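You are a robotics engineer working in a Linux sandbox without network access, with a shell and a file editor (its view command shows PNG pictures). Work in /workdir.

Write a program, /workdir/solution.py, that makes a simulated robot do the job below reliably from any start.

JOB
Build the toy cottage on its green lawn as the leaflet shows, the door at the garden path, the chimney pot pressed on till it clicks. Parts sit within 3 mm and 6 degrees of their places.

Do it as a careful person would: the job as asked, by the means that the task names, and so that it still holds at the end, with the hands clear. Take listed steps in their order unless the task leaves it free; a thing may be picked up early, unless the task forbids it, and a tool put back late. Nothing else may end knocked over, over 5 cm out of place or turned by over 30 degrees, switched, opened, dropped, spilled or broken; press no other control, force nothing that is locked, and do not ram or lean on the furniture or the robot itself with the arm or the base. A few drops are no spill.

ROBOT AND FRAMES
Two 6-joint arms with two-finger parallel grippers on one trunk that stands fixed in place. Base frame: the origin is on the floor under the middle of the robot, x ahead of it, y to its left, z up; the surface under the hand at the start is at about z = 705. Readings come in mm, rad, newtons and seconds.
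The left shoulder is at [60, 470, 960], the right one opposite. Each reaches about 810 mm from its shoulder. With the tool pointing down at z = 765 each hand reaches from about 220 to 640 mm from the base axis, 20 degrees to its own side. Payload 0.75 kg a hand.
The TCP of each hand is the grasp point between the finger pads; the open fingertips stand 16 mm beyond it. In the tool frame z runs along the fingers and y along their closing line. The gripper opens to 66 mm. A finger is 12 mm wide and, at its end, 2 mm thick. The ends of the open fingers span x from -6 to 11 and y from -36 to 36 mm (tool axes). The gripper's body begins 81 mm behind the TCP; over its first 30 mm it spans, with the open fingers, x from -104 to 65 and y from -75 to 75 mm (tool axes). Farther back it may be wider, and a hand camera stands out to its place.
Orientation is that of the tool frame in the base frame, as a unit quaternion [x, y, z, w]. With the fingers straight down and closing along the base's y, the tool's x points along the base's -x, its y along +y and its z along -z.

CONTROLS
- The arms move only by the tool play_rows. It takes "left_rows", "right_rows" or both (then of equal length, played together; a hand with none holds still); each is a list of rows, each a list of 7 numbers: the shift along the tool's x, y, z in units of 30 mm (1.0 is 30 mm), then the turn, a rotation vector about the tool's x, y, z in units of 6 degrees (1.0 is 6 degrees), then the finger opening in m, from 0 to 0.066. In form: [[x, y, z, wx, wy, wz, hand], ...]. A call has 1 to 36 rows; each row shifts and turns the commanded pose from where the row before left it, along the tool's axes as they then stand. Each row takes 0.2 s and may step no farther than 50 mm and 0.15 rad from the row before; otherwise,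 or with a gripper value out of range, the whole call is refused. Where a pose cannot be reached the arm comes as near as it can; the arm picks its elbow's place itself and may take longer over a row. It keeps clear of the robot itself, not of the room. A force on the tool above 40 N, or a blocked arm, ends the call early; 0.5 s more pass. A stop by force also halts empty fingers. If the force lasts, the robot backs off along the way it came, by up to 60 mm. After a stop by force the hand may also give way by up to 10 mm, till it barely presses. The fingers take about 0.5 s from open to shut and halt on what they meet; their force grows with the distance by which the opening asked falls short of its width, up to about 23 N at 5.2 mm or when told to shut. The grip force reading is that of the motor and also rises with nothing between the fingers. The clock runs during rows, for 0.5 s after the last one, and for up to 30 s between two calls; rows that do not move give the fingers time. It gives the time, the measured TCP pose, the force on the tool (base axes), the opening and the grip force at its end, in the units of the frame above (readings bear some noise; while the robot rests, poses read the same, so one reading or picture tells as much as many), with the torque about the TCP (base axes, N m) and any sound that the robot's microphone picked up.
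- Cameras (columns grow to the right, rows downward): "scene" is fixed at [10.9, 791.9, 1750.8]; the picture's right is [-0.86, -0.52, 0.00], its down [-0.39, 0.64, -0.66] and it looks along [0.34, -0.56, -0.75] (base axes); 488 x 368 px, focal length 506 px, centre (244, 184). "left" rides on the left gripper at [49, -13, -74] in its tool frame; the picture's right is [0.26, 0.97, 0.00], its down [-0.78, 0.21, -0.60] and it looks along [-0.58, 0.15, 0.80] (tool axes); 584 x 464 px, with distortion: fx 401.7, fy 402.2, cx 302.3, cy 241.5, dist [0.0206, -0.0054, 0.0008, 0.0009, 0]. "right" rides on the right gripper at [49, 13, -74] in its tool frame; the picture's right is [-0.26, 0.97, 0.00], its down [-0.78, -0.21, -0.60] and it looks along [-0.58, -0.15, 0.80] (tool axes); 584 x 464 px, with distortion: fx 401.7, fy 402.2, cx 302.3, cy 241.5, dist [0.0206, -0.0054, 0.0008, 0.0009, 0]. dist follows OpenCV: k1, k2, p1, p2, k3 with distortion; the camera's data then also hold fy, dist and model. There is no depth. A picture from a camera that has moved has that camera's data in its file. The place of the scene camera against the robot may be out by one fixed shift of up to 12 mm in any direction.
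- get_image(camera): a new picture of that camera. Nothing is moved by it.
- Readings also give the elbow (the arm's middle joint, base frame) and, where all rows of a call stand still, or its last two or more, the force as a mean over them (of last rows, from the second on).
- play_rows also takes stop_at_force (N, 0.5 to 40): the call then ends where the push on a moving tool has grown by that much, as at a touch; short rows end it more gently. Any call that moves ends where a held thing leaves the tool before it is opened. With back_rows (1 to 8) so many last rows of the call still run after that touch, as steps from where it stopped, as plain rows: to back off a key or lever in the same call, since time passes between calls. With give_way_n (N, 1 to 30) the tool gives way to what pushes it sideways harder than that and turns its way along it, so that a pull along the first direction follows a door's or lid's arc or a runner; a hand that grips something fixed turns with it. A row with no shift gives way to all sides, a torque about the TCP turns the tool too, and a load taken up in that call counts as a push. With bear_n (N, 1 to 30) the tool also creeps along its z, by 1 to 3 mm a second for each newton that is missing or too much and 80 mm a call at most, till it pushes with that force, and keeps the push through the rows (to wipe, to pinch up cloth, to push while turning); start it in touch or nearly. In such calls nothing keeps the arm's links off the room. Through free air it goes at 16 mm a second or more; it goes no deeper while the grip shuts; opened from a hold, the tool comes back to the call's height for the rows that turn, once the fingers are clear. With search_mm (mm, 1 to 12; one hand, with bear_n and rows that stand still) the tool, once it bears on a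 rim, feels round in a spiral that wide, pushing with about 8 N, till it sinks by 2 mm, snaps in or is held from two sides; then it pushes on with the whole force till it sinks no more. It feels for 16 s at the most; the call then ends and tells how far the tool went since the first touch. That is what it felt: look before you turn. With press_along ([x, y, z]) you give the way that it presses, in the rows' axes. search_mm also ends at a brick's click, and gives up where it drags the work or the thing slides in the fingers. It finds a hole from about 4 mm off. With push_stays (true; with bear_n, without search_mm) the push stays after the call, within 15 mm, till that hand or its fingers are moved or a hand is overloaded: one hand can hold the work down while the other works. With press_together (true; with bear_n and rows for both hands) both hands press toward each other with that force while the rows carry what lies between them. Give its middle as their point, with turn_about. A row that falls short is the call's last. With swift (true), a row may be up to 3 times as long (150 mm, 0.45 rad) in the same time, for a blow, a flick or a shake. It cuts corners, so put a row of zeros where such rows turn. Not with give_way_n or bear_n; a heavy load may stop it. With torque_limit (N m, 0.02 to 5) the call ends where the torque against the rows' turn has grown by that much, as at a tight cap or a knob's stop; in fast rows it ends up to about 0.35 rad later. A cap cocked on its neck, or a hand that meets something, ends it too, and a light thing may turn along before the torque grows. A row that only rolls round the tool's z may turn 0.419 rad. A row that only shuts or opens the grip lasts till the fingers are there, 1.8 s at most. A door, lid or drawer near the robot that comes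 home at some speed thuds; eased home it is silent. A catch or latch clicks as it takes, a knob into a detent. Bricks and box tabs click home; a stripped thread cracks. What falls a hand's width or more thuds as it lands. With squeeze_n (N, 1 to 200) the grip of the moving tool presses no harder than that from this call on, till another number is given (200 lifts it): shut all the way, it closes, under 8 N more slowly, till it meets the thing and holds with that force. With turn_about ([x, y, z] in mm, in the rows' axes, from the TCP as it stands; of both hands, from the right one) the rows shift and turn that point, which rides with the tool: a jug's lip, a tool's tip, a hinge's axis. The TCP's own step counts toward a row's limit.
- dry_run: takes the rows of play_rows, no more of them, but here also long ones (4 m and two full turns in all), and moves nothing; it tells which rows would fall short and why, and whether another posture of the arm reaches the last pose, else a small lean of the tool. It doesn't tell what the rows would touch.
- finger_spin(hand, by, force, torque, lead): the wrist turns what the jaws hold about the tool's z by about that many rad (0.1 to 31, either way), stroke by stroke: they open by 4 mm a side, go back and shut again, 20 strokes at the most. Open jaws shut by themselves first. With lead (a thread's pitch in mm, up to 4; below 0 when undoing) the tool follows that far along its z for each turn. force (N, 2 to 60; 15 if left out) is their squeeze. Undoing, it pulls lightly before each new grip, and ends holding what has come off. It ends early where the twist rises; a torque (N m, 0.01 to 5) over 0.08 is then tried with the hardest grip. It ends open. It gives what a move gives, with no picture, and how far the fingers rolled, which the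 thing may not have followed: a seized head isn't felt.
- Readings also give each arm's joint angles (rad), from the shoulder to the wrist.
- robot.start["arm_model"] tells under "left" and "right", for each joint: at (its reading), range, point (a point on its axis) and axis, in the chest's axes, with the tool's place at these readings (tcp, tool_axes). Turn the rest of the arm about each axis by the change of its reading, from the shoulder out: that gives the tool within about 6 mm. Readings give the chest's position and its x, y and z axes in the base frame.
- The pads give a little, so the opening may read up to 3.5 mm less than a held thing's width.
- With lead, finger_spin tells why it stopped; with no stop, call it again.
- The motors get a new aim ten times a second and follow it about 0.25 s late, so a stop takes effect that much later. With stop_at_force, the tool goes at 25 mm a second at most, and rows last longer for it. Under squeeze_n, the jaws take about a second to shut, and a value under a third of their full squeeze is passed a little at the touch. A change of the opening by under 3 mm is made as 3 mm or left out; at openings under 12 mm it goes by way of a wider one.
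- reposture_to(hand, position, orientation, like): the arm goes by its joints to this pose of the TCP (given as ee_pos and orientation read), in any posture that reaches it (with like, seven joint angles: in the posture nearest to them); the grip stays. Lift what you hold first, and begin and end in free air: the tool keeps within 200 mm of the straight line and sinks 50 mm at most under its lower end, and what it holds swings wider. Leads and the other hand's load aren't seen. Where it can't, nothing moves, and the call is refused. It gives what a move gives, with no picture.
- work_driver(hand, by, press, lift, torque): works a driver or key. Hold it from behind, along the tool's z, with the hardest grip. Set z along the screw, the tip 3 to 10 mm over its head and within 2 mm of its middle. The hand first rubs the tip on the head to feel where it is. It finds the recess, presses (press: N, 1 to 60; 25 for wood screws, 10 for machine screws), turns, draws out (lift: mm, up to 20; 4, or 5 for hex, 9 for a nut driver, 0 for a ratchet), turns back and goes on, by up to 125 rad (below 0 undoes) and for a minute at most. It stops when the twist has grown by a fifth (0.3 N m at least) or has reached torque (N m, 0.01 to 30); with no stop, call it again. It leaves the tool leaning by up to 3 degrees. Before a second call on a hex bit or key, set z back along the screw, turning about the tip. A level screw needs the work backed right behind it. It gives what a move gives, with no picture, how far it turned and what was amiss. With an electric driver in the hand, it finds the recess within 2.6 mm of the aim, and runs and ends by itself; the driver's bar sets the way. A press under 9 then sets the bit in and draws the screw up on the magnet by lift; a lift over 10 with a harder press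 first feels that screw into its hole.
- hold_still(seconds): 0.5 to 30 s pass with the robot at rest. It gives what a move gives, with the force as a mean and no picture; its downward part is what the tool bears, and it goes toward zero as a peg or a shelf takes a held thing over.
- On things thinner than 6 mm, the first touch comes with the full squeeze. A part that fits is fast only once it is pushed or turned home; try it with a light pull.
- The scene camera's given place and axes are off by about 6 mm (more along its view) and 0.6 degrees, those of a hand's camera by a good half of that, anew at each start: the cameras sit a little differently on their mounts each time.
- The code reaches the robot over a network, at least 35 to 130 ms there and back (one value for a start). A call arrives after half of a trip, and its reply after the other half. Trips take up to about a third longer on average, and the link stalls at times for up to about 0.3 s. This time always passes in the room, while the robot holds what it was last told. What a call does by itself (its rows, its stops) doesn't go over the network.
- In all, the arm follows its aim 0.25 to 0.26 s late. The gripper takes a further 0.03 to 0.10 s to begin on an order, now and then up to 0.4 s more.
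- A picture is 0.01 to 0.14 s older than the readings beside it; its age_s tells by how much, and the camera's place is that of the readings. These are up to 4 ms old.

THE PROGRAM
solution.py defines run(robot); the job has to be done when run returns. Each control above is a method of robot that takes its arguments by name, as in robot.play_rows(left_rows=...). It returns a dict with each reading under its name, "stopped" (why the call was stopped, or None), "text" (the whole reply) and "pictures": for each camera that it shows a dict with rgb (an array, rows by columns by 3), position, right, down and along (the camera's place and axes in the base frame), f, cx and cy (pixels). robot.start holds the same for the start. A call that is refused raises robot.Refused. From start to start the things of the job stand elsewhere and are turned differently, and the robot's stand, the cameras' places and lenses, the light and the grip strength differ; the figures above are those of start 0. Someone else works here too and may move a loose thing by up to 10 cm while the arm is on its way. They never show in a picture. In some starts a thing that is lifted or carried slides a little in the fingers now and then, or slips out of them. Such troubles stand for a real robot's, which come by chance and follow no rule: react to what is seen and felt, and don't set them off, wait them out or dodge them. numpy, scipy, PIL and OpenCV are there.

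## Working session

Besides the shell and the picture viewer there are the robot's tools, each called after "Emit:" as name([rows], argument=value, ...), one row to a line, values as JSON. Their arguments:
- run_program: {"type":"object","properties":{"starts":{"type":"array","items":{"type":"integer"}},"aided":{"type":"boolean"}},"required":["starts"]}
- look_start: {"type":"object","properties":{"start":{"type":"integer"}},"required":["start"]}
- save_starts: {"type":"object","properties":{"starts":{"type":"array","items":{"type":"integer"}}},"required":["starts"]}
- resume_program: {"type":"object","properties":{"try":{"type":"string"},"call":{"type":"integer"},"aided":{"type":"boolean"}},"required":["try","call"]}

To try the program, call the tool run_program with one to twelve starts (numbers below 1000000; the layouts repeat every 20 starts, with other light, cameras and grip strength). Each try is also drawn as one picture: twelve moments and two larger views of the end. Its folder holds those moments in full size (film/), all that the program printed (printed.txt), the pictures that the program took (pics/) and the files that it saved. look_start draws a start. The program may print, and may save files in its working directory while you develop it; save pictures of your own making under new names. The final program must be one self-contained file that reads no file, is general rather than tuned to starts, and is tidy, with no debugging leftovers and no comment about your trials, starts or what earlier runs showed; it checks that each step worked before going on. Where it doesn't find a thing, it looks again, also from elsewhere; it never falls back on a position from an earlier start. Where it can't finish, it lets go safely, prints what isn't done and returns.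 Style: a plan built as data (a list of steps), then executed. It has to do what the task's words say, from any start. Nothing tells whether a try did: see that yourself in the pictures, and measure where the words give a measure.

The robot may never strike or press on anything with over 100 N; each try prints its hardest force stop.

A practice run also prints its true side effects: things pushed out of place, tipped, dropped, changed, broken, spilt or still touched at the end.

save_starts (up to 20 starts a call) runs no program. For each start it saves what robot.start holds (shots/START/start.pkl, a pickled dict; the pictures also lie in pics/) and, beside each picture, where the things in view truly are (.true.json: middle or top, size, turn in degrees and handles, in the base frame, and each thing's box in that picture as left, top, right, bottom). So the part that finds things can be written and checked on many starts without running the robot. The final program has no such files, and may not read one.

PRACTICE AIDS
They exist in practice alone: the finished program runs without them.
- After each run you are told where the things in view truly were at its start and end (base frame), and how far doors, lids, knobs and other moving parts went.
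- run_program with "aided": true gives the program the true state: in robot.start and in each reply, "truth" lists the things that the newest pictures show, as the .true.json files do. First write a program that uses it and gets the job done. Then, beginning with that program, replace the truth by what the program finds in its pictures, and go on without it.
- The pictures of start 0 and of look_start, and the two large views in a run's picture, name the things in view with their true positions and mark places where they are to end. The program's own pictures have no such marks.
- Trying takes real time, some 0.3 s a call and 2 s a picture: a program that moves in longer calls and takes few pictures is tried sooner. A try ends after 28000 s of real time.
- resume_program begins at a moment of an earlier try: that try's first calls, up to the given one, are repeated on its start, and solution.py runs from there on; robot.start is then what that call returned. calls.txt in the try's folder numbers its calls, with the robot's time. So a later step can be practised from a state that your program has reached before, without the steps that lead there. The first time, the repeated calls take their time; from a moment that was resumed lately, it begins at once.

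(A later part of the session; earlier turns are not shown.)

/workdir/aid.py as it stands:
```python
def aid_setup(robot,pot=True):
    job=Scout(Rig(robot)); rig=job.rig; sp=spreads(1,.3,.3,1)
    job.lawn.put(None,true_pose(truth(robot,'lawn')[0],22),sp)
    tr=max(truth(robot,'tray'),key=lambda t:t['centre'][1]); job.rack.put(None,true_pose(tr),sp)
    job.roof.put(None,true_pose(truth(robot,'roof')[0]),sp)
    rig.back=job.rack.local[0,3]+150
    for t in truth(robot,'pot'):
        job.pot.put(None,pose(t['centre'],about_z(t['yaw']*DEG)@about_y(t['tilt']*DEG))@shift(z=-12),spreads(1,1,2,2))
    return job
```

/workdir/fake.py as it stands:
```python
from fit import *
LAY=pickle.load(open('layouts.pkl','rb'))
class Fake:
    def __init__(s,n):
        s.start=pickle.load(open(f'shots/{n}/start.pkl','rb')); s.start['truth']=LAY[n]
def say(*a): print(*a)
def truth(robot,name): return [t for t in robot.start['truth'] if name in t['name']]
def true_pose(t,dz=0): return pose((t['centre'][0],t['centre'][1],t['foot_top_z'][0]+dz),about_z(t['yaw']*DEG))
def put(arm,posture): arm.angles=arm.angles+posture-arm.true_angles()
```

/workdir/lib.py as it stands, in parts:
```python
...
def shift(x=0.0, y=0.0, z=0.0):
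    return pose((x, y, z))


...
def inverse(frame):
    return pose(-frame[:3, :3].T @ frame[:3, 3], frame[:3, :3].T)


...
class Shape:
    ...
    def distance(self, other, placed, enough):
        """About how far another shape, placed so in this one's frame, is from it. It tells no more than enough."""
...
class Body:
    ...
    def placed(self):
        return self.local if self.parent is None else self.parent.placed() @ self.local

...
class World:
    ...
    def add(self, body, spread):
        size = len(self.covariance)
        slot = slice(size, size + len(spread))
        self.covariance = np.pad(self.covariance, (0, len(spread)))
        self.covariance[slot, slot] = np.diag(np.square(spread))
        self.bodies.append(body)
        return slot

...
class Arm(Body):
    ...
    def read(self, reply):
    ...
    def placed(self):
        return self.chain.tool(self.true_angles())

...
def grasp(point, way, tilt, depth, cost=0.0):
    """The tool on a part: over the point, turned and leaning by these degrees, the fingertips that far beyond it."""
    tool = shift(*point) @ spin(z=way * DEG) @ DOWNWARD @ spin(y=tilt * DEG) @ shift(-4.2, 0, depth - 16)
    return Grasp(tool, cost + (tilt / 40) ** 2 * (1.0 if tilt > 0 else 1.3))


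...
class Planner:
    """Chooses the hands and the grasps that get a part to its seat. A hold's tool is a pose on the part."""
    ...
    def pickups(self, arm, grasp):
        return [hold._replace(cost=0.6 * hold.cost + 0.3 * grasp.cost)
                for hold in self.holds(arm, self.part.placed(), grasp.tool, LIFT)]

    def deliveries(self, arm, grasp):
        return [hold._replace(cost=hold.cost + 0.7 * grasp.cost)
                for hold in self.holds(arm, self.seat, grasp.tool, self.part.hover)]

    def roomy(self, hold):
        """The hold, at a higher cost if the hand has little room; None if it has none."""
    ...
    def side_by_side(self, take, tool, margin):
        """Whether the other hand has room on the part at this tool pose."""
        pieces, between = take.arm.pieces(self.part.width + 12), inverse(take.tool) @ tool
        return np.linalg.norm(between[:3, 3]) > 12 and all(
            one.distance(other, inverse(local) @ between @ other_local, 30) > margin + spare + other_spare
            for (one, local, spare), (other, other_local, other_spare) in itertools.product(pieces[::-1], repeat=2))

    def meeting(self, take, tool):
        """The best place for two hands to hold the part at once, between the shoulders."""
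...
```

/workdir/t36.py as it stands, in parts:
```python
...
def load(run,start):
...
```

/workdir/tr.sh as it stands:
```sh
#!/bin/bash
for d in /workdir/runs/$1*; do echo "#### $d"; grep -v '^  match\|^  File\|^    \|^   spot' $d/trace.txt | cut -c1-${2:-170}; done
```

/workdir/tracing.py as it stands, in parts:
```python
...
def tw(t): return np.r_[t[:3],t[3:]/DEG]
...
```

```bash
cd /workdir && sed -n '/===== find the chimney/,/cpu/p' runs/024_start25/trace.txt | cut -c1-160; echo; ./tr.sh 024_start31 | sed -n '/===== slide in the door/,/===== find the chim/p'; ./tr.sh 024_start26 | grep -B7 -A9 TROUBLE;  ./tr.sh 024_start30 | grep -B7 -A9 TROUBLE; grep -c REFUSED runs/02[34]*/trace.txt | tr '\n' ' '
```

```text
===== find the chimney pot
  call 397 reposture_to stopped None ['head pan, tilt: [0.19, 1.07]']
  call 398 play_rows stopped None ['head pan, tilt: [0.19, 1.07]']
  match d147 call 399 right finger 0.99/70 finger 0.99/72
  match d148 call 399 right pot 0.96/15 finger 0.99/70 finger 0.99/72
   spot pot 0.63 [ 249. -250.  717.] [-0.98  0.21  0.05] 168 0.81
  match d149 call 399 right pot 1.00/16 finger 0.99/70 finger 0.99/72
   spot pot 0.63 [ 248. -251.  718.] [ 0.97 -0.22  0.05] -12 0.85
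  match d150 call 399 right pot 0.70/19 finger 0.99/70 finger 0.99/72
   spot pot 0.61 [ 251. -252.  719.] [ 0.    0.01 -1.  ] 170 0.60
  match d151 call 399 right pot 0.64/15 finger 0.99/70 finger 0.99/72
   spot pot 0.60 [ 252. -252.  719.] [-0. -0.  1.] -1 0.54
  REFUSED reposture_to it found no way there; nothing moved
  call 400 reposture_to stopped None ['head pan, tilt: [0.19, 1.07]']
  REFUSED reposture_to it found no way there; nothing moved
  call 401 reposture_to stopped None ['head pan, tilt: [0.19, 1.07]']
  REFUSED reposture_to it found no way there; nothing moved
  call 402 reposture_to stopped None ['head pan, tilt: [0.19, 1.07]']
  REFUSED reposture_to it found no way there; nothing moved
  call 403 reposture_to stopped None ['head pan, tilt: [0.19, 1.07]']
  REFUSED reposture_to it found no way there; nothing moved
  call 404 reposture_to stopped None ['head pan, tilt: [0.19, 1.07]']
  REFUSED reposture_to it found no way there; nothing moved
  call 405 reposture_to stopped None ['head pan, tilt: [0.19, 1.07]']
  REFUSED reposture_to it found no way there; nothing moved
  call 406 reposture_to stopped None ['head pan, tilt: [0.19, 1.07]']
  REFUSED reposture_to it found no way there; nothing moved
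GAVE UP the right arm can't get there: it found no way there; nothing moved
  call 407 reposture_to stopped None ['head pan, tilt: [0.19, 1.07]']
cpu 29.875514748999997

===== slide in the door at the path
pickup left 0.2 [ -4.2   0.   76.  180.   -0.    0. ]
gripped 3.8 [-0.29  0.43 -0.02 -0.17  0.03 -0.06]
put left 0.3 [ -4.62   0.03  76.28 179.83  -0.12  -1.63]
vantage [-0.48  0.69  1.42 -0.68  1.66  1.39]
align 0 [0.55 0.61 7.42 0.01 0.14 0.28]
align 1 [0.61 0.06 2.35 0.09 0.35 0.33]
ease [-1.59 -1.24 -1.63 -0.38  0.25  0.08] [-7.4 16.9 -1.8]
ease [ 1.22  1.09  0.29 -0.34  0.07  0.06] [  9.8 -23.2  -0.8]
ease [-0.03 -1.1  -2.1   0.1  -0.64  0.08] [-8.6 21.5 -2.2]
ease [-1.33 -0.38 -1.31  0.22 -0.4  -0.19] [-7.4 18.2 -0.2]
entered [-1.65 -1.06 72.73  0.13 -0.25 -0.09]
lower [ 3.15  0.93  3.77  0.25 -0.34 -0.14] [ 2.  -5.   4.8]
lower [-0.15 -0.84 -0.85 -0.    0.09  0.18] [ 1.7 -4.7  5.7]
lower [ 0.11 -0.51 -1.58 -0.05  0.16  0.06] [ 1.5 -3.   4.7]
lower [ 0.13 -0.23  0.87  0.05  0.02 -0.08] [ 2.5 -6.4  6.8]
SEATED yellow panel [np.True_, np.True_] [-0.05 -0.15 -3.45  0.61 -0.04  0.23] [0.49 0.49 0.36 0.4  0.52 0.24]
TROUBLE the yellow panel is not in its seat
pickup right 0.0 [ -4.2   0.   76.  180.   -0.    0. ]
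gripped 3.8 [-0.5  -0.35 -0.63 -0.02 -0.09 -0.29]
put right 0.0 [ -4.19  -0.15  74.46 179.91  -0.01   0.61]
TROUBLE the right arm finds no free way
put right 0.0 [ -4.19  -0.15  74.46 179.91  -0.01   0.61]
vantage [0.63 0.65 1.52 1.1  1.01 2.83]
align 0 [1.26 0.93 6.79 0.01 0.38 0.16]
align 1 [0.88 0.77 0.38 0.1  0.18 0.08]
ease [ 1.47 -0.09  0.56 -0.27 -0.44 -0.1 ] [ 1.   0.9 -5. ]
ease [-0.98  0.11 -0.39 -0.24 -0.09 -0.06] [ 8.6 17.3 -2.7]
ease [ 0.23 -0.43  0.28 -0.14  0.38  0.03] [ -7.4 -13.4  -1.9]
ease [ 1.36 -0.23 -0.51 -0.07  0.21  0.08] [ -7.6 -15.1  -0.8]
entered [ 1.1  -0.79 72.27 -0.07 -0.    0.08]
lower [ 1.62 -0.95 -1.54 -0.22 -0.44 -0.07] [-0.2 -1.9  4.5]
lower [-0.95  0.64 -1.41  0.08 -0.18  0.02] [0.9 2.7 5. ]
lower [-1.08  0.17 -0.5   0.02 -0.08 -0.02] [2.3 3.4 4.5]
lower [-0.32 -0.08  2.26  0.03 -0.04 -0.05] [ 2.3  4.  11. ]
SEATED yellow panel [np.True_, np.True_] [-0.1   0.35 -0.27  0.01 -0.05 -0.21] [0.45 0.36 0.29 0.31 0.44 0.2 ]
===== set the roof on
pickup right 0.2 [  4.2   0.   72.    0.  180.    0. ]
gripped 27.5 [ 0.1  -0.28  0.18 -0.09 -0.13 -0.1 ]
  call 445 play_rows stopped stopped in row 6 (right hand): the held thing left the tool; the commanded pose is now the measured one ['stopped in row 6 (right hand): the 
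TROUBLE the right arm was stopped: stopped in row 6 (right hand): the held thing left the tool; the commanded pose is now the measured one
pickup right 0.2 [  4.2   0.   72.    0.  180.    0. ]
gripped 27.5 [-0.03 -0.11 -0.52  0.05 -0.28 -0.  ]
put right 0.1 [  -4.07   -0.04   72.8  -179.78    0.      0.01]
vantage [ 0.51  0.84  1.9   1.84  1.62 -0.17]
  REFUSED reposture_to it found no way there; nothing moved
  REFUSED reposture_to it found no way there; nothing moved
align 0 [1.82 1.09 5.46 0.16 0.28 0.15]
align 1 [0.62 0.25 0.66 0.15 0.2  0.2 ]
ease [-0.3  -0.28 -1.07  0.26 -0.02 -0.11] [-4.1 -3.9  0.7]
ease [-0.55 -0.19  0.67  0.3   0.12 -0.11] [-0.7 -0.9  3.3]
entered [-0.64 -0.5   0.2   0.26  0.1  -0.12]
SEATED roof [np.True_, np.True_] [-0.14 -0.47 -0.11 -0.11 -0.26 -0.1 ] [0.5  0.33 0.44 0.14 0.14 0.25]
===== find the chimney pot
gripped 19.1 [-0.43  0.38  0.61  0.06  0.02  0.08]
put left 0.1 [ -0.21  -5.49  92.   127.2  126.55   0.93]
vantage [-0.95  0.76  2.09  0.39 -1.1  -2.23]
align 0 [2.31 1.1  8.15 0.   0.15 0.02]
align 1 [1.23 0.8  1.56 0.03 0.2  0.  ]
ease [ 0.2   1.06  0.84  0.36 -0.1   0.  ] [-5.3  4.7  5.2]
entered [ 0.49  2.5  12.52  0.67  0.46  0.02]
TROUBLE the post has not gone in
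put left 0.0 [ -0.37  -5.73  89.09 127.43 125.76   0.13]
vantage [-0.89  0.75  2.06  0.67 -0.96 -1.75]
align 0 [0.12 1.5  9.1  0.17 0.   0.52]
align 1 [0.05 0.34 0.64 0.04 0.02 0.37]
ease [-0.38 -0.75 -0.94 -0.17  0.24  0.08] [-3.3  4.8  3.8]
entered [-0.32 -0.31  7.57 -0.06  0.46  0.03]
lower [ 0.26  0.34  0.39  0.23  0.03 -0.12] [ 3.2 -4.4  7.3]
SEATED post [np.True_, np.True_] [-0.08  0.15  0.35  0.07 -0.16  0.09] [0.48 0.23 0.29 0.18 0.33 0.56]
===== slide in the back wall
gripped 18.0 [ 0.48  1.05 -0.24 -0.35  0.09 -0.39]
put right 0.3 [  -5.43   -9.71   17.58 -123.48  -71.26  -60.34]
vantage [ 0.45  0.22  1.77  0.45  0.88 -1.95]
align 0 [0.01 0.37 7.18 0.31 0.52 0.02]
align 1 [1.12 1.13 3.54 0.28 0.12 0.12]
ease [ 0.84 -0.35  3.46 -0.06  0.14 -0.03] [3.1 1.3 6.5]
entered [ 0.79  0.15  7.01 -0.03  0.44 -0.01]
TROUBLE the pot has not gone in
put right 0.2 [  -5.21   -9.25   14.73 -122.89  -70.59  -60.39]
vantage [ 0.45  0.22  1.77  0.45  0.88 -1.95]
align 0 [0.96 1.19 5.78 0.01 0.02 0.17]
align 1 [0.38 0.36 1.36 0.03 0.25 0.13]
ease [ 0.21  0.17 -0.42  0.28  0.75 -0.03] [-4.8 -7.3  4.2]
entered [0.18 0.34 3.42 0.17 0.86 0.02]
ease [0.91 0.3  2.3  0.13 0.52 0.01] [2.2 1.7 5.2]
bear -0.29383899791412205 [-4.  -4.4  7. ] 
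bear -0.3854951077927353 [ 3.8  2.4 10.1] 
runs/023_start20/trace.txt:0 runs/023_start22/trace.txt:2 runs/023_start23/trace.txt:0 runs/024_start25/trace.txt:8 runs/024_start26/trace.txt:4 runs/024_start27/trace.txt:2 runs/024_start28/trace.txt:2 runs/024_start29/trace.txt:0 runs/024_start30/trace.txt:1 runs/024_start31/trace.txt:6 runs/024_start32/trace.txt:2 
```

```bash
cd /workdir && cat t22.py; python3 - <<'E'
import pickle,numpy as np
np.set_printoptions(precision=2,suppress=True,linewidth=170)
raw=pickle.load(open('runs/024_start25/raw.pkl','rb'))
for r in raw[-8:]:
    if r[0]=='shoot': print('shoot',r[1]); continue
    print(r[0],{k:(np.round(v,2) if k in('like','position') else '') for k,v in r[1].items()}, r[3][0][1], r[3][1][1])
E
```

```text
from fake import *
exec(open('aid.py').read())
def tilt(T): return np.degrees(np.arccos(-T[2,2]))
for n in map(int,sys.argv[1:]):
    job=aid_setup(Fake(n)); t0=time.time(); out=[]
    L=job.lawn; S=job.rig.left.chain.shoulder
    seats=sorted([shift(55*x,40*y,-16) for x,y in CORNERS],key=lambda s:-np.linalg.norm((L.placed()@s)[:3,3]-S))
    steps=[(p,L,s) for p,s in zip(job.posts,seats)]+[(job.panels[2],L,shift(0,40,0)),(job.panels[0],L,shift(55,0,0)@spin(z=np.pi/2)),(job.panels[3],L,shift(-55,0,0)@spin(z=np.pi/2)),(job.panels[1],L,shift(0,-40,0)),(job.roof,L,shift(z=75)),(job.pot,job.roof,shift(z=73.3))]
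    for p,b,s in steps:
        try:
            pl=Planner(job.rig,p,b.placed()@s); c=pl.pickup(); t='%s%3d/%.1f'%(c.arm.name[0],tilt(c.tool),c.cost)
            p.put(c.arm,inverse(c.tool),np.zeros(6)); c.arm.held=p
            d=pl.delivery(c.arm)
            if not d or d.cost>2.5:
                r=pl.relay([Hold(0,c.arm,c.tool,None)],3); t+='>%d/%.1f(%s)'%(tilt(r.taker.tool),r.cost,d and '%.1f'%d.cost) if r else '>none(%s)'%(d and '%.1f'%d.cost)
            c.arm.held=None
            out.append(t)
        except Trouble: out.append('  --    ')
        p.put(b,s,np.zeros(6))
    print('%2d'%n,' '.join(out),'%.1fs'%(time.time()-t0),flush=True)
reposture_to {'hand': '', 'position': array([ 342.76, -251.63,  887.7 ]), 'like': array([ 0.85,  0.42,  0.  ,  1.69, -0.36,  1.49, -0.88]), 'orientation': ''} [ 0.81  0.34  2.57 -0.58 -1.19  2.21] [-0.85  0.42  1.69  0.36  1.5   0.89]
reposture_to {'hand': '', 'position': array([ 297.52, -240.25,  824.97]), 'like': array([ 0.94,  0.51,  0.  ,  1.8 , -0.29,  1.36, -0.69]), 'orientation': ''} [ 0.81  0.34  2.57 -0.58 -1.19  2.21] [-0.94  0.51  1.79  0.29  1.37  0.7 ]
reposture_to {'hand': '', 'position': array([ 272.53, -239.91,  796.27]), 'like': array([ 0.98,  0.55,  0.  ,  1.85, -0.25,  1.29, -0.6 ]), 'orientation': ''} [ 0.81  0.34  2.57 -0.58 -1.19  2.21] [-0.98  0.56  1.84  0.26  1.3   0.61]
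reposture_to {'hand': '', 'position': array([ 342.01,  402.74, 1019.95]), 'like': array([ 0.25, -0.24,  0.  ,  1.97, -0.03,  1.38,  0.22]), 'orientation': ''} [ 0.26 -0.21  1.98 -0.03  1.38  0.23] [-0.98  0.56  1.84  0.25  1.3   0.61]
reposture_to {'hand': '', 'position': array([ 258.96, -241.36,  781.94]), 'like': array([ 1.  ,  0.58,  0.  ,  1.88, -0.23,  1.26, -0.55]), 'orientation': ''} [ 0.26 -0.21  1.98 -0.03  1.38  0.23] [-1.    0.58  1.87  0.24  1.27  0.56]
reposture_to {'hand': '', 'position': array([ 252.84, -242.07,  775.77]), 'like': array([ 1.01,  0.59,  0.  ,  1.89, -0.22,  1.24, -0.53]), 'orientation': ''} [ 0.26 -0.21  1.97 -0.03  1.38  0.23] [-1.01  0.59  1.89  0.23  1.24  0.53]
reposture_to {'hand': '', 'position': array([ 249.26, -242.84,  772.35]), 'like': array([ 1.02,  0.59,  0.  ,  1.9 , -0.22,  1.23, -0.51]), 'orientation': ''} [ 0.26 -0.21  1.97 -0.03  1.38  0.23] [-1.01  0.6   1.89  0.22  1.24  0.52]
reposture_to {'hand': '', 'position': array([ 339.67, -395.61, 1017.47]), 'like': array([ 0.25, -0.24,  0.  ,  1.97,  0.02,  1.37,  0.23]), 'orientation': ''} [ 0.26 -0.21  1.97 -0.03  1.38  0.23] [-0.25 -0.21  1.97 -0.01  1.37 -0.23]
```

```bash
cd /workdir && cat > t50.py <<'E'
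import pickle,numpy as np,glob,re,sys
from scipy.spatial.transform import Rotation as R
np.set_printoptions(precision=2,suppress=True,linewidth=200)
for d in sorted(glob.glob('runs/02[34]_*')):
    raw=pickle.load(open(d+'/raw.pkl','rb')); last=0; L=open(d+'/trace.txt').read().split('\n'); seen=set()
    for l in L:
        m=re.search(r'call (\d+)',l)
        if m: last=int(m.group(1))
        if 'REFUSED' in l and last not in seen and not '25' in d[-2:]:
            seen.add(last); print(d[5:],'after call',last,l[24:70])
            i=last
            while i<len(raw) and raw[i][0]!='shoot':
                r=raw[i]; i+=1
                if r[0]=='reposture_to':
                    k=r[1]; print('    ',k['hand'],np.round(k['position']),'z',R.from_quat(k['orientation']).as_matrix()[:,2],np.array(k['like'])[[0,1,3,4,5,6]],'t',r[2]['clock'])
E
python3 t50.py | head -60
```

```text
023_start22 after call 375 t found no way there; nothing moved
     left [ 334.  410. 1014.] z [ 0.    0.04 -1.  ] [ 0.24 -0.24  1.99 -0.04  1.41  0.23] t 400.3
     right [ 402. -162.  886.] z [ 0.43  0.08 -0.9 ] [ 0.85  0.28  1.88 -0.46  0.67 -2.09] t 401.3
     right [ 389. -175.  981.] z [ 0.44  0.08 -0.89] [ 0.86  0.08  1.81 -0.37  0.91 -2.23] t 402.4
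     right [416. -58. 974.] z [ 0.24  0.22 -0.95] [ 0.87  0.45  1.26 -0.04  1.11  0.06] t 405.0
     right [417.  -3. 963.] z [ 0.11  0.31 -0.94] [0.88 0.63 0.99 0.12 1.21 1.19] t 406.7
     right [409.  43. 979.] z [ 0.01  0.43 -0.9 ] [0.89 0.77 0.71 0.28 1.31 2.33] t 408.3
     right [416.  54. 910.] z [ 0.01  0.43 -0.9 ] [0.89 0.85 0.79 0.29 1.16 2.28] t 409.2
     left [269. 136. 994.] z [ 0.41 -0.66 -0.63] [ 1.01 -0.27  2.35  0.06  0.17  0.88] t 412.7
     left [280. 115. 869.] z [ 0.39 -0.66 -0.64] [ 1.    0.14  2.43 -0.09 -0.31  1.02] t 414.0
024_start26 after call 459 t found no way there; nothing moved
     right [ 432. -349.  795.] z [ 0.29  0.12 -0.95] [ 0.3   0.32  2.19  0.1   0.32 -1.5 ] t 500.7
     right [ 473. -306.  818.] z [ 0.47  0.18 -0.87] [ 0.38  0.34  2.12 -0.07  0.16 -1.67] t 501.7
     right [ 501. -247.  848.] z [ 0.6   0.3  -0.74] [ 0.47  0.36  2.06 -0.22 -0.01 -1.86] t 502.7
     right [ 494. -106.  920.] z [ 0.61  0.66 -0.44] [ 0.64  0.4   1.93 -0.55 -0.34 -2.19] t 503.9
     right [401.  21. 989.] z [ 0.27  0.95 -0.16] [ 0.81  0.44  1.8  -0.85 -0.67 -2.57] t 505.1
     right [409.  32. 924.] z [ 0.27  0.95 -0.16] [ 0.81  0.61  1.76 -0.73 -0.76 -2.71] t 506.1
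     left [294.  97. 966.] z [ 0.45 -0.4  -0.8 ] [ 1.11 -0.    2.04 -0.46  0.53  1.08] t 508.6
024_start27 after call 421 t found no way there; nothing moved
     right [507. -66. 856.] z [ 0.48  0.51 -0.72] [0.71 0.6  1.59 0.36 0.19 2.32] t 453.1
     right [487.  40. 926.] z [ 0.62  0.66 -0.42] [ 0.89  0.64  1.47  0.58 -0.12  2.38] t 454.3
     right [441. 112. 997.] z [ 0.71  0.69 -0.13] [ 1.08  0.68  1.35  0.78 -0.44  2.45] t 455.5
     right [449. 123. 932.] z [ 0.71  0.69 -0.13] [ 1.07  0.84  1.28  0.65 -0.52  2.59] t 456.4
     left [507. 191. 965.] z [-0.18 -0.41 -0.89] [ 0.39  0.62  1.04  0.47  1.5  -2.69] t 459.1
024_start28 after call 386 t found no way there; nothing moved
     left [ 341.  402. 1017.] z [ 0.03  0.03 -1.  ] [ 0.26 -0.24  1.97 -0.03  1.38  0.31] t 411.7
     right [ 475. -187.  883.] z [ 0.7   0.27 -0.66] [ 0.69  0.3   2.06  1.39 -0.24  2.05] t 412.9
     right [499. -82. 904.] z [ 0.58  0.55 -0.61] [0.71 0.46 1.75 1.21 0.04 2.1 ] t 414.2
     right [499.  -6. 940.] z [ 0.4   0.73 -0.56] [0.73 0.56 1.46 1.03 0.33 2.14] t 415.3
     right [476.  58. 979.] z [ 0.07  0.75 -0.66] [0.76 0.78 0.87 0.68 0.91 2.23] t 416.7
     right [485.  70. 914.] z [ 0.08  0.75 -0.65] [0.76 0.89 0.87 0.75 0.81 2.12] t 417.6
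     left [332.  82. 953.] z [ 0.6  -0.2  -0.78] [ 1.16  0.18  1.86 -0.75  0.76  1.6 ] t 421.0
     left [339.  75. 881.] z [ 0.59 -0.19 -0.79] [ 1.15  0.34  1.9  -0.9   0.62  1.79] t 421.9
024_start30 after call 380 t found no way there; nothing moved
     left [ 345.  402. 1018.] z [ 0.06  0.03 -1.  ] [ 0.27 -0.24  1.97 -0.05  1.36  0.25] t 432.5
     right [ 435. -147.  876.] z [ 0.46  0.69 -0.56] [ 0.58  0.33  2.15 -0.92 -0.42 -2.57] t 433.6
     right [ 425. -162.  972.] z [ 0.48  0.68 -0.56] [ 0.57  0.05  2.13 -1.63 -0.32 -1.83] t 435.3
     right [504.   3. 968.] z [ 0.72  0.52 -0.46] [ 0.89  0.54  1.47 -1.32  0.25 -1.85] t 437.1
     right [423. 133. 911.] z [ 0.79  0.33 -0.52] [ 1.21  0.98  0.81 -1.02  0.82 -1.86] t 438.6
     left [452. 256. 900.] z [ 0.15 -0.41 -0.9 ] [ 0.35  0.24  1.88  0.5   0.78 -2.17] t 442.9
024_start31 after call 221 t found no way there; nothing moved
     left [247. 289. 882.] z [-0.05  0.72 -0.69] [ 1.03  0.35  1.96 -0.34  1.58 -0.4 ] t 258.8
     left [305. 117. 906.] z [ 0.05  0.01 -1.  ] [ 0.99  0.32  1.66 -0.05  1.14  0.97] t 261.1
     left [ 373.  -19. 1056.] z [ 0.27 -0.64 -0.71] [0.95 0.3  1.37 0.23 0.72 2.32] t 263.0
     left [380. -31. 964.] z [ 0.26 -0.61 -0.75] [0.95 0.43 1.46 0.27 0.56 2.27] t 264.0
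024_start31 after call 461 t found no way there; nothing moved
     left [ 334.  394. 1015.] z [-0.   -0.07 -1.  ] [ 0.22 -0.24  1.99  0.07  1.39  0.22] t 551.6
     right [ 278. -308.  889.] z [ 0.    0.02 -1.  ] [ 0.62 -0.11  2.31  0.02  0.92 -0.83] t 552.7
     right [310. -61. 982.] z [-0.02 -0.   -1.  ] [ 1.02  0.45  1.2   0.01  1.51 -0.37] t 554.8
     right [317. -52. 911.] z [-0.03 -0.01 -1.  ] [ 1.01  0.54  1.29  0.02  1.34 -0.37] t 555.9
     left [303. 198. 950.] z [-0.57 -0.68 -0.47] [0.36 0.3  1.94 0.99 1.51 0.01] t 559.1
     left [318. 133. 930.] z [-0.5  -0.86 -0.08] [ 0.43  0.56  1.92  1.45  1.57 -0.09] t 560.6
     left [355.  95. 882.] z [-0.2  -0.96  0.19] [ 0.5   0.83  1.9   1.91  1.63 -0.19] t 561.9
024_start31 after call 515 t found no way there; nothing moved
     right [ 348. -489.  819.] z [ 0.61 -0.01 -0.79] [-0.1   0.01  2.77 -0.17 -0.3  -0.17] t 615.3
     right [ 340. -501.  855.] z [ 0.58 -0.06 -0.81] [-0.11 -0.2   2.75  0.1  -0.02 -0.41] t 616.4
     right [ 327. -485.  893.] z [ 0.57  0.02 -0.82] [-0.11 -0.42  2.72  0.33  0.25 -0.62] t 617.7
     right [ 312. -442.  941.] z [ 0.6   0.22 -0.77] [-0.12 -0.64  2.7   0.62  0.53 -0.88] t 618.9
     right [328. -57. 937.] z [-0.73  0.33 -0.59] [0.7  0.76 1.07 0.83 1.75 1.09] t 622.2
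     left [ 274.   66. 1085.] z [-0.31 -0.56 -0.77] [ 0.81  0.14  1.46  0.67  1.35 -0.05] t 625.8
```

```bash
cd /workdir && cat fake.py; cat runs/024_start29/trace.txt | cut -c1-170 | head -40; python3 t22.py 9 8 12
```

```text
from fit import *
LAY=pickle.load(open('layouts.pkl','rb'))
class Fake:
    def __init__(s,n):
        s.start=pickle.load(open(f'shots/{n}/start.pkl','rb')); s.start['truth']=LAY[n]
def say(*a): print(*a)
def truth(robot,name): return [t for t in robot.start['truth'] if name in t['name']]
def true_pose(t,dz=0): return pose((t['centre'][0],t['centre'][1],t['foot_top_z'][0]+dz),about_z(t['yaw']*DEG))
def put(arm,posture): arm.angles=arm.angles+posture-arm.true_angles()
  match d001 call 0 left finger 0.96/68 finger 1.00/70
  match d002 call 0 right finger 0.97/66 finger 1.00/76
===== find the rack
  match d003 call 2 left finger 1.00/68 finger 0.99/70
  match d004 call 2 left post 0.81/26 post 0.79/13 post 0.78/8 post 0.72/6 white panel 1.00/18 yellow panel 1.00/40 blue panel 0.87/39 white panel 1.00/29 finger 1.00/68 
   spot rack 0.50 [492. 303. 716.] [ 0. -0.  1.] -83 0.89
  match d005 call 4 left finger 1.00/68 finger 0.97/70
  match d006 call 4 left post 0.83/28 post 0.90/27 post 0.86/14 post 0.72/10 white panel 0.83/11 yellow panel 0.95/41 blue panel 0.88/41 white panel 0.96/26 finger 1.00/6
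   spot rack 0.44 [498. 297. 716.] [ 0. -0.  1.] -83 0.88
===== find the roof
  match d007 call 6 right finger 1.00/66 finger 1.00/76
  match d008 call 6 right roof 0.98/122 finger 1.00/66 finger 1.00/76
   spot roof 0.73 [ 431. -247.  749.] [-0.01  0.    1.  ] 17 0.96
  match d009 call 8 right finger 0.98/66 finger 1.00/76
  match d010 call 8 right roof 0.98/168 finger 0.98/66 finger 1.00/76
   spot roof 0.71 [ 433. -249.  749.] [-0. -0.  1.] 17 0.96
===== find the lawn
  match d011 call 10 left post 0.81/15 post 0.71/6 roof 1.00/44 finger 0.46/68 finger 1.00/70
  match d012 call 10 left lawn 0.97/147 finger 0.46/68 finger 1.00/70
   spot lawn 0.60 [526.  -1. 716.] [-0. -0.  1.] -76 0.95
  match d013 call 10 left lawn 0.97/148 finger 0.46/68 finger 1.00/70
   spot lawn 0.43 [528.  -0. 716.] [-0.  0.  1.] -76 0.95
  match d014 call 12 left post 0.71/6 roof 1.00/25 finger 1.00/68 finger 0.99/70
  match d015 call 12 left lawn 1.00/230 finger 1.00/68 finger 0.99/70
   spot lawn 0.70 [527.  -1. 716.] [0. 0. 1.] -76 0.99
===== stand post 1 in a socket
TROUBLE no hand reaches both the post and its place
TROUBLE no hand reaches both the post and its place
TROUBLE no hand reaches both the post and its place
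TROUBLE no hand reaches both the post and its place
TROUBLE no hand reaches both the post and its place
TROUBLE no hand reaches both the post and its place
TROUBLE no hand reaches both the post and its place
GAVE UP no hand reaches both the post and its place
cpu 19.947209083
 9   --     l 40/1.7 l 24/0.8 l 15/0.2 l 40/1.8 l 48/2.6>24/0.4(None) l 24/0.9 l 24/0.8 r 32/1.3 r 80/0.7 4.8s
 8 l 32/0.9 l 15/0.3 l  7/0.1 l  0/0.0 l  0/0.2 l 24/1.5 l  0/0.1 l 15/0.4 r 48/2.7 r 50/0.5 1.4s
12 l 32/1.1 l 15/0.3 l 15/0.3 l  0/0.0 l  7/0.2 l  7/0.2 l 24/0.6 l 32/1.6 r 32/0.9 r 80/0.7 1.4s
```

```bash
cd /workdir && cat > t51.py <<'E'
from fake import *
exec(open('aid.py').read())
def tilt(T): return np.degrees(np.arccos(-T[2,2]))
job=aid_setup(Fake(9)); L=job.lawn; rig=job.rig
p=job.posts[0]; pl=Planner(rig,p,L.placed()@shift(55,40,-16))
for arm in rig.arms:
    takes=[h for g in p.grasps for h in pl.pickups(arm,g)]; puts=[h for g in p.grasps for h in pl.deliveries(arm,g)]
    print(arm.name,len(takes),len(puts))
    for nm,hs in (('take',takes),('put',puts)):
        ok=[h for h in hs if pl.roomy(h)]
        print(nm,len(ok),[(int(tilt(h.tool)),int(h.tool[2,3]),int(np.degrees(np.arctan2(h.tool[1,2],h.tool[0,2]))),round(h.cost,1)) for h in sorted(ok,key=lambda h:h.cost)[:60]])
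takes=[h for g in p.grasps for h in pl.pickups(rig.left,g) if pl.roomy(h)]
puts=[h for g in p.grasps for h in pl.deliveries(rig.right,g) if pl.roomy(h)]
pairs=sorted([(t.cost+u.cost,t,u,tw@u.tool) for t in takes for u in puts for tw in p.twins if t.tool[:3,2]@tw[:3,:3]@u.tool[:3,2]<0.45],key=lambda x:x[0])
print(len(pairs)); n=0
for c,t,u,tool in pairs:
    if pl.side_by_side(t,tool,7):
        m=pl.meeting(t,tool); n+=1
        print('%.1f'%c,int(tilt(t.tool)),int(t.tool[2,3]),int(tilt(tool)),int(tool[2,3]),'%.2f'%(t.tool[:3,2]@tool[:3,2]),m and m.cost)
        if n>15: break
E
python3 t51.py
```

```text
left 203 0
take 163 [(0, 93, 0, np.float64(0.0)), (0, 93, 0, np.float64(0.0)), (0, 93, 0, np.float64(0.0)), (0, 93, 0, np.float64(0.0)), (7, 92, -90, np.float64(0.0)), (7, 92, 180, np.float64(0.0)), (7, 92, 89, np.float64(0.0)), (7, 92, 0, np.float64(0.0)), (7, 93, -90, np.float64(0.0)), (7, 93, 180, np.float64(0.0)), (7, 93, 90, np.float64(0.0)), (7, 93, 0, np.float64(0.0)), (15, 91, -90, np.float64(0.1)), (15, 91, 180, np.float64(0.1)), (15, 91, 89, np.float64(0.1)), (15, 91, 0, np.float64(0.1)), (15, 93, -90, np.float64(0.1)), (15, 93, 180, np.float64(0.1)), (15, 93, 90, np.float64(0.1)), (15, 93, 0, np.float64(0.1)), (24, 90, -90, np.float64(0.1)), (24, 90, 180, np.float64(0.1)), (24, 94, -90, np.float64(0.1)), (0, 63, 0, np.float64(0.2)), (0, 63, 0, np.float64(0.2)), (0, 63, 0, np.float64(0.2)), (0, 63, 0, np.float64(0.2)), (24, 94, 180, np.float64(0.2)), (24, 90, 0, np.float64(0.2)), (24, 90, 89, np.float64(0.2)), (7, 62, -90, np.float64(0.2)), (7, 62, 180, np.float64(0.2)), (7, 62, 89, np.float64(0.2)), (7, 62, 0, np.float64(0.2)), (7, 63, -90, np.float64(0.2)), (7, 63, 180, np.float64(0.2)), (7, 63, 90, np.float64(0.2)), (7, 63, 0, np.float64(0.2)), (24, 94, 0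, np.float64(0.2)), (24, 94, 90, np.float64(0.2)), (15, 61, -90, np.float64(0.2)), (15, 61, 180, np.float64(0.2)), (32, 89, -90, np.float64(0.2)), (32, 89, 180, np.float64(0.2)), (15, 63, -90, np.float64(0.2)), (15, 61, 89, np.float64(0.2)), (15, 61, 0, np.float64(0.2)), (15, 63, 180, np.float64(0.2)), (15, 63, 90, np.float64(0.2)), (15, 63, 0, np.float64(0.2)), (32, 94, -90, np.float64(0.3)), (24, 60, -90, np.float64(0.3)), (32, 94, 180, np.float64(0.3)), (24, 60, 180, np.float64(0.3)), (24, 64, -90, np.float64(0.3)), (32, 89, 0, np.float64(0.3)), (24, 64, 180, np.float64(0.3)), (24, 60, 0, np.float64(0.3)), (32, 89, 89, np.float64(0.3)), (24, 60, 89, np.float64(0.3))]
put 0 []
right 0 42
take 0 []
put 36 [(32, 89, 89, np.float64(0.7)), (40, 88, 89, np.float64(0.8)), (32, 94, 90, np.float64(1.0)), (40, 93, 90, np.float64(1.0)), (32, 59, 89, np.float64(1.1)), (48, 87, 89, np.float64(1.3)), (40, 58, 89, np.float64(1.3)), (32, 64, 90, np.float64(1.4)), (40, 63, 90, np.float64(1.5)), (48, 93, 90, np.float64(1.6)), (48, 57, 89, np.float64(1.8)), (56, 85, 89, np.float64(1.9)), (48, 63, 90, np.float64(2.0)), (56, 92, 90, np.float64(2.3)), (56, 55, 89, np.float64(2.4)), (56, 85, 89, np.float64(2.6)), (64, 84, 89, np.float64(2.6)), (48, 87, 89, np.float64(2.6)), (40, 88, 89, np.float64(2.7)), (64, 84, 89, np.float64(2.7)), (56, 62, 90, np.float64(2.8)), (40, 93, 90, np.float64(2.9)), (32, 89, 89, np.float64(2.9)), (48, 93, 90, np.float64(2.9)), (56, 55, 89, np.float64(2.9)), (48, 57, 89, np.float64(3.0)), (56, 92, 90, np.float64(3.0)), (72, 83, 89, np.float64(3.0)), (40, 58, 89, np.float64(3.1)), (32, 94, 90, np.float64(3.3)), (32, 59, 89, np.float64(3.3)), (48, 63, 90, np.float64(3.3)), (40, 63, 90, np.float64(3.3)), (56, 62, 90, np.float64(3.4)), (72, 83, 89, np.float64(3.4)),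 (32, 64, 90, np.float64(3.6))]
7476
```

```bash
cd /workdir && cat > t52.py <<'E'
from fake import *
exec(open('aid.py').read())
def tilt(T): return np.degrees(np.arccos(-T[2,2]))
job=aid_setup(Fake(9)); L=job.lawn; rig=job.rig; c=rig.left.chain; print(c.upper,c.fore,c.hand)
p=job.posts[0]; pl=Planner(rig,p,L.placed()@shift(55,40,-16))
def room(t,tool):
    pieces, between = rig.left.pieces(32), inverse(t) @ tool
    return min(one.distance(other, inverse(local) @ between @ ol, 40)-s-os for (one, local, s), (other, ol, os) in itertools.product(pieces[::-1], repeat=2))
for h1,h2 in ((85,55),(90,50),(90,42),(90,35)):
  for way in (90,180):
    print(h1,h2,way)
    for t1 in (0,16,32,48,-16,-32,-48):
        print('%4d'%t1,[int(room(grasp((0,0,h1),0,t1,8).tool,grasp((0,0,h2),way,t2,8).tool)) for t2 in (32,40,48,56,64,-32,-40,-48,-56)])
E
python3 t52.py
```

```text
305.8967472857467 300.01298305240056 199.81263723798853
85 55 90
   0 [-23, -23, -18, -14, -8, -25, -24, -24, -16]
  16 [-27, -25, -22, -16, -8, -25, -27, -27, -19]
  32 [-28, -23, -23, -15, -8, -25, -26, -26, -12]
  48 [-22, -21, -13, -13, -7, -21, -20, -13, -9]
 -16 [-20, -22, -24, -16, -8, -24, -24, -25, -21]
 -32 [-17, -22, -24, -14, -8, -17, -17, -14, -5]
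 -48 [-20, -20, -16, -14, -8, -20, -20, -13, -10]
85 55 180
   0 [-26, -18, -22, -17, -3, -25, -28, -23, -23]
  16 [-27, -13, -8, 3, 6, -31, -26, -24, -22]
  32 [-13, 0, 2, 5, 7, -26, -32, -34, -22]
  48 [0, 1, 2, 5, 8, -29, -24, -25, -26]
 -16 [-20, -21, -25, -24, -18, -22, -24, -15, -9]
 -32 [-33, -21, -20, -25, -20, -21, -9, -6, 1]
 -48 [-27, -23, -28, -21, -24, -8, -3, 0, 2]
90 50 90
   0 [-23, -19, -23, -14, -5, -21, -19, -18, -16]
  16 [-20, -23, -24, -14, -8, -25, -24, -23, -20]
  32 [-21, -22, -23, -14, -8, -24, -24, -24, -12]
  48 [-22, -16, -17, -14, -8, -20, -16, -15, -12]
 -16 [-20, -23, -24, -13, -7, -25, -23, -21, -20]
 -32 [-20, -22, -23, -13, -8, -14, -11, -10, -3]
 -48 [-20, -16, -20, -14, -8, -20, -16, -10, -5]
90 50 180
   0 [-19, -17, -19, -9, 3, -26, -22, -17, -13]
  16 [-21, -13, -1, 10, 13, -24, -22, -29, -20]
  32 [-8, 4, 7, 11, 15, -20, -25, -30, -22]
  48 [1, 3, 8, 12, 14, -33, -20, -29, -26]
 -16 [-25, -21, -17, -26, -14, -20, -15, -8, -1]
 -32 [-34, -17, -21, -24, -20, -12, -3, 0, 7]
 -48 [-28, -25, -25, -20, -26, -1, 1, 4, 8]
90 42 90
   0 [-21, -18, -19, -11, -3, -16, -17, -19, -13]
  16 [-20, -18, -20, -11, -5, -25, -21, -21, -21]
  32 [-20, -18, -20, -14, -7, -23, -23, -23, -12]
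  48 [-17, -15, -17, -14, -7, -17, -17, -17, -11]
 -16 [-19, -18, -21, -11, -4, -22, -21, -20, -21]
 -32 [-20, -19, -21, -13, -7, -14, -10, -5, -4]
 -48 [-18, -18, -20, -13, -7, -15, -10, -7, 0]
90 42 180
   0 [-17, -16, -11, -3, 7, -30, -20, -15, -5]
  16 [-16, -8, 3, 12, 19, -30, -20, -26, -20]
  32 [-8, 3, 10, 16, 22, -25, -24, -25, -19]
  48 [2, 6, 11, 15, 20, -33, -21, -34, -33]
 -16 [-32, -23, -16, -18, -10, -19, -10, -2, 5]
 -32 [-27, -23, -22, -17, -24, -5, 1, 6, 9]
 -48 [-22, -30, -19, -21, -25, 0, 3, 5, 12]
90 35 90
   0 [-21, -20, -20, -9, 0, -19, -19, -16, -17]
  16 [-21, -21, -20, -11, -3, -25, -25, -25, -20]
  32 [-21, -21, -20, -13, -5, -24, -24, -23, -11]
  48 [-16, -19, -19, -13, -5, -17, -17, -16, -9]
 -16 [-19, -23, -21, -12, -2, -22, -20, -21, -21]
 -32 [-20, -23, -19, -12, -5, -16, -14, -10, -8]
 -48 [-19, -22, -19, -13, -5, -14, -8, -2, 2]
90 35 180
   0 [-18, -14, -6, 2, 13, -34, -20, -15, 0]
  16 [-15, -6, 3, 13, 22, -31, -24, -26, -20]
  32 [-7, 2, 12, 17, 23, -28, -28, -26, -25]
  48 [0, 6, 13, 20, 25, -29, -25, -31, -30]
 -16 [-29, -18, -16, -12, -6, -20, -11, 2, 9]
 -32 [-22, -28, -22, -16, -21, -7, 4, 9, 14]
 -48 [-18, -30, -15, -21, -19, 1, 4, 8, 15]
```

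```bash
cd /workdir && grep -B8 'TROUBLE the yellow panel is not' runs/024_start31/trace.txt | cut -c1-230; cat dm.py
```

```text
lower [ 3.15  0.93  3.77  0.25 -0.34 -0.14] [ 2.  -5.   4.8]
lower [-0.15 -0.84 -0.85 -0.    0.09  0.18] [ 1.7 -4.7  5.7]
lower [ 0.11 -0.51 -1.58 -0.05  0.16  0.06] [ 1.5 -3.   4.7]
lower [ 0.13 -0.23  0.87  0.05  0.02 -0.08] [ 2.5 -6.4  6.8]
  match d151 call 382 right lawn 0.95/18 post 0.91/54 post 0.97/60 post 0.84/33 post 0.66/26 white panel 1.00/21 yellow panel 0.95/19 blue panel 0.81/21 white panel 1.00/16 finger 1.00/53 finger 1.00/74
  match d152 call 383 left lawn 0.97/143 post 0.86/40 post 0.72/35 yellow panel 0.93/54 blue panel 1.00/27 white panel 0.00/18 finger 0.95/79 finger 0.91/73
  match d153 call 383 left lawn 0.97/143 post 0.86/40 post 0.72/35 yellow panel 0.93/54 blue panel 1.00/27 finger 0.95/79 finger 0.91/73
SEATED yellow panel [np.True_, np.True_] [-0.05 -0.15 -3.45  0.61 -0.04  0.23] [0.49 0.49 0.36 0.4  0.52 0.24]
TROUBLE the yellow panel is not in its seat
import sys,glob,cv2
from plot import grid
d=sorted(glob.glob('runs/%s*'%sys.argv[1]))[0]; 
def idx(a):
    if '-' in a: x,y=a.split('-'); return range(int(x),int(y)+1)
    return [int(a)]
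ims=[cv2.imread('%s/d%03d.jpg'%(d,i)) for a in sys.argv[3:] for i in idx(a)]; ims=[i for i in ims if i is not None]
grid(ims,int(sys.argv[2]),'v/m1.png')
```

```bash
cd /workdir && python3 dm.py 024_start31 2 149-152
```

```text
(no output)
```

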